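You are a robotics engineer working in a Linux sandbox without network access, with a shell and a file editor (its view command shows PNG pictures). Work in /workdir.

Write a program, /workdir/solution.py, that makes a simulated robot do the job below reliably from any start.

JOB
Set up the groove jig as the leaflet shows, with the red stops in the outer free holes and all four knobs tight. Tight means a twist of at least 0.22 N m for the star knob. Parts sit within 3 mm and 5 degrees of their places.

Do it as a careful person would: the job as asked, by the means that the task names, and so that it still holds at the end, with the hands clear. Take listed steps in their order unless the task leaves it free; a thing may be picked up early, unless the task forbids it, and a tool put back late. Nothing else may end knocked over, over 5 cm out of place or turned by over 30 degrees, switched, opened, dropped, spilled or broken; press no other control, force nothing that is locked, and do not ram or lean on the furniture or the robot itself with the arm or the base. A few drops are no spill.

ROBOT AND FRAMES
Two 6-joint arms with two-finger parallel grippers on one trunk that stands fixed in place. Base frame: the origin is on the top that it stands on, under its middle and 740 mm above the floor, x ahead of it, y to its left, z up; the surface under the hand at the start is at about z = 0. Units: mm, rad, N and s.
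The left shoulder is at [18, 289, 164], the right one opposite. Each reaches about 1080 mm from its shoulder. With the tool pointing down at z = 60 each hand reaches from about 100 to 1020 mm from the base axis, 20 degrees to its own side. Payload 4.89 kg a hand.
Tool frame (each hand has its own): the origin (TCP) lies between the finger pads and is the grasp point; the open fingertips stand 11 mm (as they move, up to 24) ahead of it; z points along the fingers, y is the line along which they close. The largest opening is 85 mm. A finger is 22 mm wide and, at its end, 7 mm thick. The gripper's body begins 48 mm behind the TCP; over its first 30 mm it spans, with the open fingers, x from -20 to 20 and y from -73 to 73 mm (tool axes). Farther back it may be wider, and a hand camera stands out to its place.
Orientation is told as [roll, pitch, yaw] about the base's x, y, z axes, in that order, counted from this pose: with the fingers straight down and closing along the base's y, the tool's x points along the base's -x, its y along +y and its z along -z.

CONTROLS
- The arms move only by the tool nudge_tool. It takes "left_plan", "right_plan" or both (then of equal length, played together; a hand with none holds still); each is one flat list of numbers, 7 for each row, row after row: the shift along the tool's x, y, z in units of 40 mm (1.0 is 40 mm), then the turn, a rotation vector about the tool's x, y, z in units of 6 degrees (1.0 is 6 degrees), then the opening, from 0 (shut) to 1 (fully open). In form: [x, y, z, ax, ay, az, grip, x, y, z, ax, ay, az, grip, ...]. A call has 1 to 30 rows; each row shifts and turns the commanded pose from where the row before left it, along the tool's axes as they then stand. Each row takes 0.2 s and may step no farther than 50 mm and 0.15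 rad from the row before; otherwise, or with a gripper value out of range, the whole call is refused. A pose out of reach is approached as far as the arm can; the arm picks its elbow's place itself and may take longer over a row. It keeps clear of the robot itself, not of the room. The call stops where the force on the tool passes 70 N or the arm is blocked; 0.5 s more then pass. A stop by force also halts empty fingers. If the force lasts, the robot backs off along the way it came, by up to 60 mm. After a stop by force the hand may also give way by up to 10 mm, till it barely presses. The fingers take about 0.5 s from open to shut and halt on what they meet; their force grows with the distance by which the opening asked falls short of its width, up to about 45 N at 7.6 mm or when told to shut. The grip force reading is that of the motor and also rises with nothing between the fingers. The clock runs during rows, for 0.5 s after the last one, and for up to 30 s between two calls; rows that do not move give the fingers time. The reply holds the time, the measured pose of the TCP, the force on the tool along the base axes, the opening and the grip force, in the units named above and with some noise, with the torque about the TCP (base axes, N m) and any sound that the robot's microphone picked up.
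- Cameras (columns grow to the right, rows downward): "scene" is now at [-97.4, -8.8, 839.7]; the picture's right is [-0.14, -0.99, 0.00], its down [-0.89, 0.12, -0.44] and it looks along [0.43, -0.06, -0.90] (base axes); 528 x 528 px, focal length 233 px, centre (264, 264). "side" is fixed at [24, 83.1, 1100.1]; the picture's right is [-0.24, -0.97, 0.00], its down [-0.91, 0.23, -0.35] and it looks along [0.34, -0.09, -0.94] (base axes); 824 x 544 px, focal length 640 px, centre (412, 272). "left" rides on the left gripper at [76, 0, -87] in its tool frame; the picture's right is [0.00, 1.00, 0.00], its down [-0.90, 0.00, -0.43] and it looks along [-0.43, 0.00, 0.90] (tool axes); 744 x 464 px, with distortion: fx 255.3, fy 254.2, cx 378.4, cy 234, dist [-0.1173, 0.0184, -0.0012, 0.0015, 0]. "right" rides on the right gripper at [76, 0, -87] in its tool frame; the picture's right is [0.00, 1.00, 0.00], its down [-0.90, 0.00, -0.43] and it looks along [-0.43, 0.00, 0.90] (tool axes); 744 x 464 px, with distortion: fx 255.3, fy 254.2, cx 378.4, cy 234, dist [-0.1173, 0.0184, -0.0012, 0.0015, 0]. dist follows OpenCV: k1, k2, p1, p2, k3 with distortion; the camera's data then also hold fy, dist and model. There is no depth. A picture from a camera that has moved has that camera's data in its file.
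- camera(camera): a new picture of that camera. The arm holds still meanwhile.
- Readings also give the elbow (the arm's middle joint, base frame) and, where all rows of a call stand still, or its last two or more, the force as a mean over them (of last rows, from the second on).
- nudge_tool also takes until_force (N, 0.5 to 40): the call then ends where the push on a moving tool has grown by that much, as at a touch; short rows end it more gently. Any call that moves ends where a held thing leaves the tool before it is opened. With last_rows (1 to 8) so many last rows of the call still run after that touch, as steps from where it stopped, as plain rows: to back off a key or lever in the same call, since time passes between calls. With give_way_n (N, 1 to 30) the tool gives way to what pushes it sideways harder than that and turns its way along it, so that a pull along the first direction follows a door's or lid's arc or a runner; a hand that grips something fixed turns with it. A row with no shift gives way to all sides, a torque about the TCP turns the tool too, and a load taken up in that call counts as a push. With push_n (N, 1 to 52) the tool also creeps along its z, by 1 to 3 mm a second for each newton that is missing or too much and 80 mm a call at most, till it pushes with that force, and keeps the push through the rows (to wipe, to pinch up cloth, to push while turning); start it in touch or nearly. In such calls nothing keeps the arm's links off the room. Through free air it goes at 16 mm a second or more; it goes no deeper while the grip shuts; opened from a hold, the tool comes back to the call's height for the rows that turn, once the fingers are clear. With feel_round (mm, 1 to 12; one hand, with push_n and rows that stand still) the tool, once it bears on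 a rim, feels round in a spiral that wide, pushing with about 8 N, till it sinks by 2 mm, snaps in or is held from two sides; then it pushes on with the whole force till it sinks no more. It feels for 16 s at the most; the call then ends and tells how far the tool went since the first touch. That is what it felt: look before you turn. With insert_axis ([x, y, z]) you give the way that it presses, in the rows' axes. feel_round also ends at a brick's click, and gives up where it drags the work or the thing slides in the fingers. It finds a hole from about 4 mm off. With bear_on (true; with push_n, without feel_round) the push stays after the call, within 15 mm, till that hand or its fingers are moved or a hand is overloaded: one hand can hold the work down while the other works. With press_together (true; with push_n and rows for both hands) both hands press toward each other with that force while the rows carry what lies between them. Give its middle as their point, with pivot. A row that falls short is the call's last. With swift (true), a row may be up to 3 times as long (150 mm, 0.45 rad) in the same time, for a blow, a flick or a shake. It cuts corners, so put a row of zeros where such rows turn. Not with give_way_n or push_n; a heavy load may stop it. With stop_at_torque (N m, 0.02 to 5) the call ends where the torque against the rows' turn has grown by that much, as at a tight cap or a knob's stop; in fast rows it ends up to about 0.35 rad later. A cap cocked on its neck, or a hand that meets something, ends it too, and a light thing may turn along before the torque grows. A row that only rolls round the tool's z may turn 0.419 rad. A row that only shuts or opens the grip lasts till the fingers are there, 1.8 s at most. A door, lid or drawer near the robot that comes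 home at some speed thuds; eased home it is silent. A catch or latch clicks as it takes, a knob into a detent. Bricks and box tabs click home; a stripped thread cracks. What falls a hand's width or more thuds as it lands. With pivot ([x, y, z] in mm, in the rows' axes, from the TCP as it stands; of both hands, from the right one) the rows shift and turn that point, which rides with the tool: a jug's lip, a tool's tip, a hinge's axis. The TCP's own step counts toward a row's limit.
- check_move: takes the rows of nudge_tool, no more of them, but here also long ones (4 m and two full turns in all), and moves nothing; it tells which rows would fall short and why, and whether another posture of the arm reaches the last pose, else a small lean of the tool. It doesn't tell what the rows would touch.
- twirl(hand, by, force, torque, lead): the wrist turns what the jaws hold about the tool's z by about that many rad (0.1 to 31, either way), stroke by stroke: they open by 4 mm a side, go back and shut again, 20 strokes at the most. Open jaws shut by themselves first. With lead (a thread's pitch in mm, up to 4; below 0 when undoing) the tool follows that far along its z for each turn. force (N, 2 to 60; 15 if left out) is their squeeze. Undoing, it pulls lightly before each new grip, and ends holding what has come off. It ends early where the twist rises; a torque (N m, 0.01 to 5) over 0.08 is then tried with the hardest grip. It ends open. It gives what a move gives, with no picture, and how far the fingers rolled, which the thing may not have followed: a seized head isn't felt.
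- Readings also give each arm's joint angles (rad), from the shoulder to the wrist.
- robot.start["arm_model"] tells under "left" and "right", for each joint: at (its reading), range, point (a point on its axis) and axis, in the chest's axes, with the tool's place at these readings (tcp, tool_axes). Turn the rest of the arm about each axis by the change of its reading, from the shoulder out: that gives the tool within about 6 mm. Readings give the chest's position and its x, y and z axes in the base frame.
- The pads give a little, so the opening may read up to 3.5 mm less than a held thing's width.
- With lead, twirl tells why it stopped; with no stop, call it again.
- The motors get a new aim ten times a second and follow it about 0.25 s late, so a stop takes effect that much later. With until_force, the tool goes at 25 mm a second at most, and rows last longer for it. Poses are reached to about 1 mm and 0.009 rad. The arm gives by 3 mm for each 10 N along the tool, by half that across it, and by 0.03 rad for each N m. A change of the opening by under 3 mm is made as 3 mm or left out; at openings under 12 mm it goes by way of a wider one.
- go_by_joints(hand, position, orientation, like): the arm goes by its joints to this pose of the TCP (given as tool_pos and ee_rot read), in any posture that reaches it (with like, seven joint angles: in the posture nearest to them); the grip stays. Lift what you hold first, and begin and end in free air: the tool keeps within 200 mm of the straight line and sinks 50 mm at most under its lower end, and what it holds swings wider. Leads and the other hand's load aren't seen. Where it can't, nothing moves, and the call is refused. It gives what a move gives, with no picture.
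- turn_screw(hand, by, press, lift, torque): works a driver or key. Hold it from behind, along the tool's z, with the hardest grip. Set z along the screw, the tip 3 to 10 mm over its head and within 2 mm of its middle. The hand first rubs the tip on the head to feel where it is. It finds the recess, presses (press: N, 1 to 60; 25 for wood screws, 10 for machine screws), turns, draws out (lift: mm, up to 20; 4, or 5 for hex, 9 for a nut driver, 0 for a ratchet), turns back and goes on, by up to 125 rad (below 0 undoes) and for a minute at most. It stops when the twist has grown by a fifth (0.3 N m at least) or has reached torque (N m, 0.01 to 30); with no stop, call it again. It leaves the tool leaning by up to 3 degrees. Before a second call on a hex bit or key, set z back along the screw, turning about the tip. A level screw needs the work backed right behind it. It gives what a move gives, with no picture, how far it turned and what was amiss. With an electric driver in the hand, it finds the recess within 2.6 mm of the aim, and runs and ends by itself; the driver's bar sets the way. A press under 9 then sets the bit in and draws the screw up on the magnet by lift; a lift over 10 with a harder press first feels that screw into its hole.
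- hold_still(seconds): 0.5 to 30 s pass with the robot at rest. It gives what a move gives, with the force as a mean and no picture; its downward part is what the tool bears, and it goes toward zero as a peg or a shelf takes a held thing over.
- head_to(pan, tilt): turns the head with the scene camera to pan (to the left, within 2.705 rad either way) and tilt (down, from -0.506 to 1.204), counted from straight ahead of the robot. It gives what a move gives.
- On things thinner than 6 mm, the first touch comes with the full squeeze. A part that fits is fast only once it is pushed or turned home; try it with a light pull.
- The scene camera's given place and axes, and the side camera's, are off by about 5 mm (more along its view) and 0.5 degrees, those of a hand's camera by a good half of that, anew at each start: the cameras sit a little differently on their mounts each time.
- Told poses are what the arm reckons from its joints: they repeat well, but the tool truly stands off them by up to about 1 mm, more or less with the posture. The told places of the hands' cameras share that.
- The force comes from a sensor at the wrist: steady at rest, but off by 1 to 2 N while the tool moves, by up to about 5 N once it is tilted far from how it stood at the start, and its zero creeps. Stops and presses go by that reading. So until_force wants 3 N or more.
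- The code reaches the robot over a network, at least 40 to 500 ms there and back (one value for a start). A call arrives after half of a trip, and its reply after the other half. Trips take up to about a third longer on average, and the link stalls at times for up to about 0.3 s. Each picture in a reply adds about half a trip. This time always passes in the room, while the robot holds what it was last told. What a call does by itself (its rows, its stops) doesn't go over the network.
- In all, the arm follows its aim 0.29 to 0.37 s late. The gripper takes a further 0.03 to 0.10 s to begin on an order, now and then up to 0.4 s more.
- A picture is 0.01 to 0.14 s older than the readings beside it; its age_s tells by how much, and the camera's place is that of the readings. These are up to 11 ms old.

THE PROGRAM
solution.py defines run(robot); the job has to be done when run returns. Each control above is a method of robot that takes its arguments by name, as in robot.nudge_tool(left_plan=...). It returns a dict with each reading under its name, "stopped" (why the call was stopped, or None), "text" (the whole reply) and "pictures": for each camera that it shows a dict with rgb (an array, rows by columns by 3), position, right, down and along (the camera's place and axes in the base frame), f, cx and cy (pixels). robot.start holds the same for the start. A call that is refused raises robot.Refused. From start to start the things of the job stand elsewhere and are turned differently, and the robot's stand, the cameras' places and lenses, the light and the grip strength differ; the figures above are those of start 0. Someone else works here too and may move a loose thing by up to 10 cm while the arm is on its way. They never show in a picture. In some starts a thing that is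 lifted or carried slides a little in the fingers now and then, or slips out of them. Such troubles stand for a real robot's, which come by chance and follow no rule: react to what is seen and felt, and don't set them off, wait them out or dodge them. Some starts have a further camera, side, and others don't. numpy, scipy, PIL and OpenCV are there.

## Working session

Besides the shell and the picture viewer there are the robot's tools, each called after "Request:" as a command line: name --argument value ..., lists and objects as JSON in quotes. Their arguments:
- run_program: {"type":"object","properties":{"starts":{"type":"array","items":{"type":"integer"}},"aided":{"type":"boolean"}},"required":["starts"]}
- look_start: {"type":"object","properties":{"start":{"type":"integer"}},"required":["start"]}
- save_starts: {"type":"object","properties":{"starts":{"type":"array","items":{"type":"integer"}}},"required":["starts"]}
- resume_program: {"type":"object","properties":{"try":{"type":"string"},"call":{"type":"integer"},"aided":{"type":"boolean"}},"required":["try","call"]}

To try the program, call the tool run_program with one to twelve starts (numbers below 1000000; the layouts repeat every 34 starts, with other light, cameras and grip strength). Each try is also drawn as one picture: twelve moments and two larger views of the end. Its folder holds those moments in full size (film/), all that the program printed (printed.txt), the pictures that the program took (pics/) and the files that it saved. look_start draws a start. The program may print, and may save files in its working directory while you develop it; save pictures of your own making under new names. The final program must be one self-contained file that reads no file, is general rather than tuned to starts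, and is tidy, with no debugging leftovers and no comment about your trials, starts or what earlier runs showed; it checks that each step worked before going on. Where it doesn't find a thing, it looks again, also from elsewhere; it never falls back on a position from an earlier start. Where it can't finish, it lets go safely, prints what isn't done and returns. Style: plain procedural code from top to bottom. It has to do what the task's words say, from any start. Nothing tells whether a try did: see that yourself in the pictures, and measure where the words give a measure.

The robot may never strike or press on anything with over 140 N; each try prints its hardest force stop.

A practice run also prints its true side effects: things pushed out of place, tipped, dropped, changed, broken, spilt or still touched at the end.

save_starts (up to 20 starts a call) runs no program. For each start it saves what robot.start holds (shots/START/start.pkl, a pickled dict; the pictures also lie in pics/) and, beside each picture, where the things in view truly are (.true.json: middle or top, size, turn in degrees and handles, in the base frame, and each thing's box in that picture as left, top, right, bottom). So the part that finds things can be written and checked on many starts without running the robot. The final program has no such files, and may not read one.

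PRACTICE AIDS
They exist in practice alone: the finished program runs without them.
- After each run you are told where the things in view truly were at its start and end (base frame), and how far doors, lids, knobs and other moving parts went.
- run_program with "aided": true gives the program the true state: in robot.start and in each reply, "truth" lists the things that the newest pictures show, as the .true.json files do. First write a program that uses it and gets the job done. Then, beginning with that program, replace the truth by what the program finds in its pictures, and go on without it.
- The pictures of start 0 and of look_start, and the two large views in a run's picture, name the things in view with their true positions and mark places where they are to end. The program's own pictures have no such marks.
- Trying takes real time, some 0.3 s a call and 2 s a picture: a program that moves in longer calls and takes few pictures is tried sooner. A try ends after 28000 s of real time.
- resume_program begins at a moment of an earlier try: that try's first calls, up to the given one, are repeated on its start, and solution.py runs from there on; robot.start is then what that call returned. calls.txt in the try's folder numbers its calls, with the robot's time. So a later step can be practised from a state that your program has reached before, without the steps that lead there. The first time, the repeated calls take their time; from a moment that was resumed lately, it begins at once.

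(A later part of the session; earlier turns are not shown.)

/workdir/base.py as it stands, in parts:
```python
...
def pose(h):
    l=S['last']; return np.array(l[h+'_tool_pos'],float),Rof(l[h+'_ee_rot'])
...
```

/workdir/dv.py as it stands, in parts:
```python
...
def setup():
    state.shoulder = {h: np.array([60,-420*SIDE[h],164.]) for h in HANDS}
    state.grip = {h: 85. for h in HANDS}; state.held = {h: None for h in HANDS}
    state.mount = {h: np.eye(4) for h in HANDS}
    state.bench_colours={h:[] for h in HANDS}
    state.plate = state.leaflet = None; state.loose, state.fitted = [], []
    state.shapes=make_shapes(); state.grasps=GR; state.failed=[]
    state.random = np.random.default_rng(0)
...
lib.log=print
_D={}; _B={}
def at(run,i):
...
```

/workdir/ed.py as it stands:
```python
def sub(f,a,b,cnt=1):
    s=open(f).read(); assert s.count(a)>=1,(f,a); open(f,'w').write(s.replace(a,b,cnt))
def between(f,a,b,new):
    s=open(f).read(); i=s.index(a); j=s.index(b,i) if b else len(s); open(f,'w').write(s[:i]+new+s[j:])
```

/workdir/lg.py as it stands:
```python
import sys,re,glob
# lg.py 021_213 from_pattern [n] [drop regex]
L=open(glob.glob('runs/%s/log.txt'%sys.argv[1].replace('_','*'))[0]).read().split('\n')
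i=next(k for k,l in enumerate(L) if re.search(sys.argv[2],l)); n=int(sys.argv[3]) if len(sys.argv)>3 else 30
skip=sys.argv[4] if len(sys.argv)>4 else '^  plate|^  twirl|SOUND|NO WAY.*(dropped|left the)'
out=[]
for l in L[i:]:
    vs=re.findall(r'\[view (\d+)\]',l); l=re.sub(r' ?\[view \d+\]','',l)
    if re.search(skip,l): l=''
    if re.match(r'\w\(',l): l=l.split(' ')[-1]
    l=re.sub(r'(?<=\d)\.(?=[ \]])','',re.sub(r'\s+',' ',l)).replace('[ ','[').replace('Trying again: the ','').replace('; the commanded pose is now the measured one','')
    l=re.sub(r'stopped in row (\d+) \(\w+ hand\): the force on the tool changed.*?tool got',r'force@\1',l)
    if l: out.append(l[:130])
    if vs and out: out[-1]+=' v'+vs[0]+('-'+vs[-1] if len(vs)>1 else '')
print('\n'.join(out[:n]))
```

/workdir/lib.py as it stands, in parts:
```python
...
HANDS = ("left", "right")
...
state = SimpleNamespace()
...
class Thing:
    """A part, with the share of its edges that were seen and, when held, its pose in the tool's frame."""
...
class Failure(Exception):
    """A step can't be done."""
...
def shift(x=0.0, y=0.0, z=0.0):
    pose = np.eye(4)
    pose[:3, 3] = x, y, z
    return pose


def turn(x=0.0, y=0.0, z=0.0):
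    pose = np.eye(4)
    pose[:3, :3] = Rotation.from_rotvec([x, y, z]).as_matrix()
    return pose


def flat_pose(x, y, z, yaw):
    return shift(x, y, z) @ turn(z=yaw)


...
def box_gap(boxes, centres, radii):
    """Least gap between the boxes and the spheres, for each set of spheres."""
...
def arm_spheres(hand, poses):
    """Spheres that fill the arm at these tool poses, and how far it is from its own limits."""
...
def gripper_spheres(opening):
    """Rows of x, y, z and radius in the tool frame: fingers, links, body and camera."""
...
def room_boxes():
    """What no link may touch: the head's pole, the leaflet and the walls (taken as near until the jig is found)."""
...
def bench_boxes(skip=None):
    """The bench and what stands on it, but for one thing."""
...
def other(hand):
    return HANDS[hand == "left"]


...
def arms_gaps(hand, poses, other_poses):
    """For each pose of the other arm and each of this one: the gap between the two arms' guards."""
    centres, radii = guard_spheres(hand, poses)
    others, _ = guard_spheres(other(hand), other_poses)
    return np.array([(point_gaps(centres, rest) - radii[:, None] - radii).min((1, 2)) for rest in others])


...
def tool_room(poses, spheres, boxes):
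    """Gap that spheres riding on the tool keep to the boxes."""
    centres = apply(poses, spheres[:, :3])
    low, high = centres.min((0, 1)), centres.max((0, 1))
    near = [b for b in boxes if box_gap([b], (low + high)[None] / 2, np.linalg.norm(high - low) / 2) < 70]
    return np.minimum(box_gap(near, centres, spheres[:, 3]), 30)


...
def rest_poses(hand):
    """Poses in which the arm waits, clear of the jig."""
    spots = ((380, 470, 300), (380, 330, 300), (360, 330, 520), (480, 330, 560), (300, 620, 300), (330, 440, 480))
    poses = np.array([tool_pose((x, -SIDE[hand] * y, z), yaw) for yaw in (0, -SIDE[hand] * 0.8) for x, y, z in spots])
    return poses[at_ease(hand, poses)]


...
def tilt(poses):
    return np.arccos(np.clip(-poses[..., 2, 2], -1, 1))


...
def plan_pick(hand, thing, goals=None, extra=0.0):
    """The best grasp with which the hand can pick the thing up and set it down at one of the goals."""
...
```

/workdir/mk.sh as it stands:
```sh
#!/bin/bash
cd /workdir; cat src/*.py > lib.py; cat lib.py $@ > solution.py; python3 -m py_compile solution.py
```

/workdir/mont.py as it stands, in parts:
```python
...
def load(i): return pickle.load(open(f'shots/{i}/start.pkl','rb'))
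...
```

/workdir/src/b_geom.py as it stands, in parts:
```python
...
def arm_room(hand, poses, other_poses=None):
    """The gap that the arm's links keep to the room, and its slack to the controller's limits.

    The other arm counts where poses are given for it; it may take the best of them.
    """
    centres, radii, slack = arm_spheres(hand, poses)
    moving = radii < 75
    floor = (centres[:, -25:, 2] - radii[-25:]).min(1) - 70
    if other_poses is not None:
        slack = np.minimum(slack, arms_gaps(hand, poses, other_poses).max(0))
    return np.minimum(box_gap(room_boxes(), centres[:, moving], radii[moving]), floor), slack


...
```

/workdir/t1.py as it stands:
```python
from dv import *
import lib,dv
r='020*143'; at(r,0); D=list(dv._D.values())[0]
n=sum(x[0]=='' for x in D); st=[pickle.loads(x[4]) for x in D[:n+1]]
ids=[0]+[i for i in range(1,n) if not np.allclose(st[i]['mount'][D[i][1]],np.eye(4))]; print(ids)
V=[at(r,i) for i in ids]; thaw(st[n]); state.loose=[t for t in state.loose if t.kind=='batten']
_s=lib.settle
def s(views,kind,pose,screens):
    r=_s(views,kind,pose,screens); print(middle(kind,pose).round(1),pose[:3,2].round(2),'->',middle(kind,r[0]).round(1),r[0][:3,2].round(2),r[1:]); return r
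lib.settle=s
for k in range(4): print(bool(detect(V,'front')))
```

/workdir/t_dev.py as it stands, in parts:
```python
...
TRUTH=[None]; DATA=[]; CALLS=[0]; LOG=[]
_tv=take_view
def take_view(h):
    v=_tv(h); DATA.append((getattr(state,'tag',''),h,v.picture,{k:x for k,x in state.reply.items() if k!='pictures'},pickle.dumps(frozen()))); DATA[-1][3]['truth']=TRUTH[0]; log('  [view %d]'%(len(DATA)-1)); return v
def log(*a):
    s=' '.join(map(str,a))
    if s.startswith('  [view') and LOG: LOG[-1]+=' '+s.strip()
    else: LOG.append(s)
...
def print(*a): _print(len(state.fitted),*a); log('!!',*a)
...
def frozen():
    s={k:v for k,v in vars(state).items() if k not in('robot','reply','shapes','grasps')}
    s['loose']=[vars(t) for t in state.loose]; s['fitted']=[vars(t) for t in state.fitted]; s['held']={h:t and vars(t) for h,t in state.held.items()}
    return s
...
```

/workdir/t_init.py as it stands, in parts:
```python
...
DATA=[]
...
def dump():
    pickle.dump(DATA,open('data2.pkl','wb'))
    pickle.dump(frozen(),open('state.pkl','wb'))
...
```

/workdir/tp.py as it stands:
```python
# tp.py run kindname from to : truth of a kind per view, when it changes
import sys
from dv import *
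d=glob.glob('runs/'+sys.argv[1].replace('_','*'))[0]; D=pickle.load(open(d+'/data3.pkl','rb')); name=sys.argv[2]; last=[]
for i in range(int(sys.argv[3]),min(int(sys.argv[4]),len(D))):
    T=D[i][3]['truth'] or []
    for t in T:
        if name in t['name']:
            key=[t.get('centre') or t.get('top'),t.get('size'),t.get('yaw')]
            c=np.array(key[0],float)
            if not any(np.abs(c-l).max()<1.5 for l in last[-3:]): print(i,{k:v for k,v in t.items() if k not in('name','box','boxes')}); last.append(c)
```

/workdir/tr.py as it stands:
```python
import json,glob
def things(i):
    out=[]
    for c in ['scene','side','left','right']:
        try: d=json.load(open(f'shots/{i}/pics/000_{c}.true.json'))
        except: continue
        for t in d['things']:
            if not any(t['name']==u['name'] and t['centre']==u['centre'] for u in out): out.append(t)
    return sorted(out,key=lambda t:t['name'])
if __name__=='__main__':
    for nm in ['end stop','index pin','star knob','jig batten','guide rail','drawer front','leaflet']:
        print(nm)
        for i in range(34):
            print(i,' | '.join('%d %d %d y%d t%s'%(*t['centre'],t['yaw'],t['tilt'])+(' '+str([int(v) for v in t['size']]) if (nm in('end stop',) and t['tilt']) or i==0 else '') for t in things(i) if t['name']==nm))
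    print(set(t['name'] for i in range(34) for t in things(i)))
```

```bash
cd /workdir && cat > d2.py <<'E'
from dv import *
import sys
np.set_printoptions(suppress=True,linewidth=150)
setup(); state.plate=shift(346,float(sys.argv[1])); state.leaflet=state.plate@shift(237,0)
FL=float(sys.argv[2])
def room(h,T):
    centres,radii,slack=arm_spheres(h,T); mv=radii<75
    floor=(centres[:,-25:,2]-radii[-25:]).min(1)-FL
    gap=np.minimum(box_gap(room_boxes(),centres[:,mv],radii[mv]),floor)
    ok=(gap>5)&(slack>-15)
    if ok.any():
        i=np.flatnonzero(ok); slack[i]=np.minimum(slack[i],arms_gaps(h,T[i],rest_poses(other(h))).max(0))
        gap[i]=np.minimum(gap[i],tool_room(T[i],gripper_spheres(0)[gripper_spheres(0)[:,2]<-20],room_boxes()+bench_boxes()))
    return np.where(gap>5,slack,-99)
base=np.array([flat_pose(0,0,0,yaw)@turn(y=np.pi+lean)@turn(z=r)@shift(z=-24) for yaw in np.arange(24)*np.pi/12 for lean in (0,.3,.5,.7,.9,1.05,1.2) for r in (0,np.pi,np.pi/2,-np.pi/2)])
ys=np.arange(60,-700,-30)
print('    '+''.join('%5d'%y for y in ys))
for x in range(240,-61,-30):
    row=''
    for y in ys:
        T=shift(x,y,24)@base
        s=max(room(h,T).max() for h in HANDS)
        row+='%5d'%min(s,99) if s>-15 else '    .'
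    print('%4d'%x+row,flush=True)
E
timeout 500 python3 d2.py -60 70 > /tmp/m0.txt & timeout 500 python3 d2.py -60 30 > /tmp/m1.txt; wait; cat /tmp/m0.txt /tmp/m1.txt
```

```text
       60   30    0  -30  -60  -90 -120 -150 -180 -210 -240 -270 -300 -330 -360 -390 -420 -450 -480 -510 -540 -570 -600 -630 -660 -690
 240   21   21   21   21   21   21   21   21   21   21   21   21   21   21   21   21   21   21   21   21   21   21   21   21    3    .
 210   21   21   21   21   21   21   21   21   21   21   21   21   21   21   21   21   21   21   21   21   21   21   20   18    2    .
 180   21   21   21   21   21   21   21   21   21   21   21   21   21   21   21   19   19   20   19   21   18   21   19   18    2    .
 150   21   21   21   21   21   21   21   21   21   21   21   21   21   21   17   10    7   10   16   15   16   17   14   16    0    .
 120   21   21   21   21   21   21   21   21   21   21   21   21   21   18    1  -14    .  -14   -3   11   12   10    5   10   -7    .
  90   21   21   21   21   21   21   21   21   21   21   21   21   20   10  -14    .    .    .    .   -8    9    6    2    3   -8    .
  60   21   21   21   21   21   21   21   21   21   21   21   21   19    7    .    .    .    .    .    .    2    1   -4   -5    .    .
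  30   16    .    .    .   16   21   21   21   21   21   21   21   19   10  -14    .    .    .    .    .    .   -2    .  -10    .    .
   0   17    .    .    .   17   21   21   21   21   21   21   21   18   17    3  -14    .    .    .    .    .    .    .    .    .    .
 -30   13    .    .    .   13   21   21   21   21   21   21   21   21   21   18   10    0   -9    .    .    .    .    .  -11    .    .
 -60   10    .    .    .   10   21   21   21   21   21   21   21   21   21   21   20   15    1   -8  -14    .    .    .    .    .    .
       60   30    0  -30  -60  -90 -120 -150 -180 -210 -240 -270 -300 -330 -360 -390 -420 -450 -480 -510 -540 -570 -600 -630 -660 -690
 240   21   21   21   21   21   21   21   21   21   21   21   21   21   21   21   21   21   21   21   21   21   21   21   21    3    .
 210   21   21   21   21   21   21   21   21   21   21   21   21   21   21   21   21   21   21   21   21   21   21   20   18    2    .
 180   21   21   21   21   21   21   21   21   21   21   21   21   21   21   21   21   21   20   19   21   18   21   19   18    2    .
 150   21   21   21   21   21   21   21   21   21   21   21   21   21   21   17   12    9   12   16   15   16   17   14   16    0    .
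 120   21   21   21   21   21   21   21   21   21   21   21   21   21   18    4  -12    .  -12   -2   11   12   10    5   10   -7    .
  90   21   21   21   21   21   21   21   21   21   21   21   21   21   12  -12    .    .    .    .   -8    9    6    2    3   -8    .
  60   21   21   21   21   21   21   21   21   21   21   21   21   21    8    .    .    .    .    .    .    2    1   -4   -5    .    .
  30   16    .    .    .   16   21   21   21   21   21   21   21   21   10  -12    .    .    .    .    .   -5   -2  -13  -10    .    .
   0   17    .    .    .   17   21   21   21   21   21   21   21   21   17    4  -12    .    .    .    .    .    .    .    .    .    .
 -30   13    .    .    .   13   21   21   21   21   21   21   21   21   21   18   10    0   -8   -6   -9    .    .    .  -11    .    .
 -60   10    .    .    .   10   21   21   21   21   21   21   21   21   21   21   21   15    9    2   -8  -12  -10    .    .    .    .
```

```bash
cd /workdir && grep -n 'k(6[0-9],-16' runs/022_start249/log.txt | head -2 | cut -c1-300; python3 lg.py 022_249 'k\(6[0-9],-16' 30; echo; python3 lg.py 022_262 'p\(5[0-9],-' 14
```

```text
Traceback (most recent call last):
  File "/workdir/lg.py", line 4, in <module>
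    i=next(k for k,l in enumerate(L) if re.search(sys.argv[2],l)); n=int(sys.argv[3]) if len(sys.argv)>3 else 30
StopIteration
Traceback (most recent call last):
  File "/workdir/lg.py", line 4, in <module>
    i=next(k for k,l in enumerate(L) if re.search(sys.argv[2],l)); n=int(sys.argv[3]) if len(sys.argv)>3 else 30
StopIteration
```

```bash
cd /workdir && python3 lg.py 022_249 'knob t=' 400 | grep -v '^ *\(held\|grasp\|lower\|stud\|seat\|torque\)' | cut -c1-120 | sed -n '1,60p'; python3 tp.py 022_249 knob 120 121
```

```text
# 262 knob t=355 real=499 v59-60
pick knob right [337 -391 -0] 0.9 [-0.4 0.7 0 ] 0.004 tilt 0.0 cost 0.0
DROP knob [447 169 112] plate [396 75]
!! knob slipped out of the right hand.
SEARCH knob v61-146
k(196,-337,12|1.00|0.86) v147-148
pick knob right [664 -381 0] 0.9 [-0.2 0.2 -0 ] 0.007 tilt 0.17 cost 0.16
 put down [581.9 -365.7 11.3] True
SEARCH knob v150-175
k(432,128,51|0.41|0.56) v176-177
pick knob left [442 127 46] 0.66 [-5 0.6 0.4] 0.175 tilt 0.61 cost 2.28
!! knob does not lie as it was thought to. v178-179
pick knob left [437 127 46] 0.68 [-0.6 -0.8 0.1] 0.039 tilt 0.59 cost 2.36
 put down [417 320.6 16.1] True v181-182
pick knob left [417 321 0] 0.9 [-9.1 -2.3 -0 ] 0.048 tilt 0.0 cost 0.0
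!! knob does not lie as it was thought to. v183-184
pick knob left [408 318 -0] 0.9 [0.3 0.6 0 ] 0.0 tilt 0.0 cost 0.04
# 778 knob t=1251 real=1619 v189-190
pick knob right [582 -366 0] 0.91 [-0.6 0.3 0 ] 0.0 tilt 0.0 cost 0.55
DROP knob [443 -38 85] plate [396 75]
!! knob slipped out of the right hand.
SEARCH knob v191-194
k(482,-143,15|0.40|0.82) v195-196
pick knob right [196 -337 -0] 0.94 [0 0.3 0 ] 0.008 tilt 0.52 cost 1.19
 put down [287.8 -239 12.4] True v198-199
pick knob right [288 -239 0] 0.87 [0.3 -0.3 0 ] 0.009 tilt 0.0 cost 0.0
# 868 knob t=1520 real=1852Traceback (most recent call last):
  File "/workdir/tp.py", line 4, in <module>
    d=glob.glob('runs/'+sys.argv[1].replace('_','*'))[0]; D=pickle.load(open(d+'/data3.pkl','rb')); name=sys.argv[2]; last=[]
                                                                        ~~~~^^^^^^^^^^^^^^^^^^^^^
FileNotFoundError: [Errno 2] No such file or directory: 'runs/022_start249/data3.pkl'
```

```bash
cd /workdir && python3 - <<'E'
from ed import *
sub('src/b_geom.py','''    floor = (centres[:, -25:, 2] - radii[-25:]).min(1) - 70
    if other_poses is not None:
        slack = np.minimum(slack, arms_gaps(hand, poses, other_poses).max(0))
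    return np.minimum(box_gap(room_boxes(), centres[:, moving], radii[moving]), floor), slack
''','''    gap = box_gap(room_boxes(), centres[:, moving], radii[moving])
    if (low := centres[:, -25:, 2].min(1) < 160).any():
        gap[low] = np.minimum(gap[low], box_gap(bench_boxes(), centres[low, -25:], radii[-25:] + 15))
    if other_poses is not None:
        slack = np.minimum(slack, arms_gaps(hand, poses, other_poses).max(0))
    return gap, slack
''')
E
cat ed.py; ./mk.sh t_dev.py; cat > d3.py <<'E'
from dv import *
import sys
np.set_printoptions(suppress=True,linewidth=150)
setup(); state.plate=shift(346,-60); state.leaflet=state.plate@shift(237,0)
lib.can_reach=lambda h,t: arm_spheres(h,t[None])[2][0]>-5
kind=sys.argv[1]
ys=np.arange(0,-660,-30)
print('    '+''.join('%4d'%y for y in ys))
for x in range(210,-31,-30):
    row=''
    for y in ys:
        t=Thing(kind,flat_pose(x,y,0,0.3)); state.failed=[]
        p=plan_pick('right',t)
        row+='%4d'%np.degrees(tilt(t.pose@p.grasp)) if p else '   .'
    print('%4d'%x+row,flush=True)
E
timeout 550 python3 d3.py knob > /tmp/m0.txt & timeout 550 python3 d3.py pin > /tmp/m1.txt; wait; cat /tmp/m0.txt /tmp/m1.txt
```

```text
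def sub(f,a,b,cnt=1):
    s=open(f).read(); assert s.count(a)>=1,(f,a); open(f,'w').write(s.replace(a,b,cnt))
def between(f,a,b,new):
    s=open(f).read(); i=s.index(a); j=s.index(b,i) if b else len(s); open(f,'w').write(s[:i]+new+s[j:])
       0 -30 -60 -90-120-150-180-210-240-270-300-330-360-390-420-450-480-510-540-570-600-630
 210   0   0   0   0   0   0   0  10  10  19  19  30  30  30  30  30  30  20  19  10  19   0
 180   0   0   0   0   0   0  10  10  19  19  30  30  40  40  40  40  40  30  19  19  30   0
 150   0   0   0   0   0   0  10  10  19  19  30  40  49  49  49  49  49  40  30  30  19  49
 120  10  10   0   0   0   0  10  10  19  30  40  40  49   .   .   .  49  40  40  40  40  40
  90  10  10   9   9   0   0  10  19  19  30  40  49   .   .   .   .   .   .  40  40  49   .
  60   .   .  20   9   0  10  10  19  19  30  49  49   .   .   .   .   .   .  40  49   .   .
  30   .   .   .   9   0   0  10  19  30  30  40  49   .   .   .   .   .   .   .   .   .   .
   0   .   .   .   9   0   0  10  19  30  30  40  49  49   .   .   .   .   .   .   .   .   .
 -30   .   .   .   9   0   0  10  19  19  30  40  40  49  49  49   .   .   .   .   .   .   .
       0 -30 -60 -90-120-150-180-210-240-270-300-330-360-390-420-450-480-510-540-570-600-630
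 210   0   0   0   0   0   0   0   0  10  10  10  20  20  30  29  29  20  20  10  10  10   0
 180   0   0   0   0   0   0   0  10  10  10  20  29  29  39  40  40  30  30  20  10  10   0
 150   0   0   0   0   0   0   0  10  10  20  29  40  50  59  59  50  50  40  30  20  10   0
 120   0   0   0   0   0   0   0  10  10  20  29  50  59   .   .   .   .  40  30  20  30   0
  90   9   9   0   0   0   0  10  10  20  30  40  50   .   .   .   .   .   .  40  20  10   0
  60   .   .   .   0   0   0  10  20  20  30  40  59   .   .   .   .   .   .  40  50  40   0
  30   .   .   .   0   0   0  10  20  30  30  40  50   .   .   .   .   .   .   .   .  50   0
   0   .   .   .   9   0  10  10  20  30  30  40  50  59   .   .   .   .   .   .   .   .   0
 -30   .   .   .   9   0   0  10  20  30  30  40  40  50  59   .   .   .   .   .   .   .   .
```

```bash
cd /workdir && ls -la runs/022_*/data3.pkl; df -h /workdir | tail -1; for s in 267 271; do python3 lg.py 022_$s 'DROP' 2000 | grep -n 'DROP\|^!!\|^#\|SEARCH' | tail -22 | cut -c1-110; echo; done
```

```text
-rw-r--r-- 1 agent agent 176152622 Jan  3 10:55 runs/022_start255/data3.pkl
-rw-r--r-- 1 agent agent 694970110 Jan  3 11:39 runs/022_start256/data3.pkl
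-rw-r--r-- 1 agent agent 314269038 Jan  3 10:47 runs/022_start257/data3.pkl
-rw-r--r-- 1 agent agent 163620472 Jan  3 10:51 runs/022_start258/data3.pkl
-rw-r--r-- 1 agent agent 218462624 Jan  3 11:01 runs/022_start261/data3.pkl
-rw-r--r-- 1 agent agent 236256874 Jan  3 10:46 runs/022_start262/data3.pkl
-rw-r--r-- 1 agent agent 207970166 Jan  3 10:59 runs/022_start263/data3.pkl
-rw-r--r-- 1 agent agent 274820829 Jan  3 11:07 runs/022_start265/data3.pkl
-rw-r--r-- 1 agent agent 984697143 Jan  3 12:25 runs/022_start267/data3.pkl
-rw-r--r-- 1 agent agent 188959485 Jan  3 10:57 runs/022_start268/data3.pkl
-rw-r--r-- 1 agent agent 438953219 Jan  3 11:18 runs/022_start271/data3.pkl
/dev/vda        252G   15G   67G  18% /
16:DROP knob [358 7 112] plate [396 25]
17:!! knob slipped out of the right hand.
18:SEARCH knob v277-367
22:!! right hand got no grip on the knob.
23:SEARCH knob v370-460
27:!! left hand got no grip on the knob.
28:SEARCH knob v463-551
32:!! right hand got no grip on the knob. v554-555
34:!! knob does not lie as it was thought to.
35:SEARCH knob v556-642
39:!! left hand got no grip on the knob.
40:SEARCH knob v645-737
46:!! knob slipped out of the left hand.
47:SEARCH knob v741-825
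56:# 3243 knob t=5143 real=5821
57:SEARCH knob v832-918
63:SEARCH knob v922-1014
67:DROP knob [484 14 93] plate [396 25]
68:!! knob slipped out of the left hand.
69:SEARCH knob v1017-1105
71:!! Stopped: no knob was found. Not fitted: knob, knob, stop, stop.
72:# 4300 end t=6643 real=7246

198:SEARCH stop v352-355
200:!! Trying again: no way was found to take hold of a stop.
201:SEARCH stop v356-359
203:SEARCH stop v360-363
205:SEARCH stop v364-367
207:SEARCH stop v368-371
209:SEARCH stop v372-375
211:!! Trying again: no way was found to take hold of a stop.
212:SEARCH stop v376-379
214:SEARCH stop v380-383
216:SEARCH stop v384-387
218:SEARCH stop v388-391
220:SEARCH stop v392-395
222:!! Trying again: no way was found to take hold of a stop.
223:SEARCH stop v396-399
225:SEARCH stop v400-403
227:SEARCH stop v404-407
229:SEARCH stop v408-411
231:SEARCH stop v412-415
233:!! Trying again: no way was found to take hold of a stop.
234:!! Stopped: the stop could not be fitted. Not fitted: stop.
235:# 1661 end t=2936 real=3340
```

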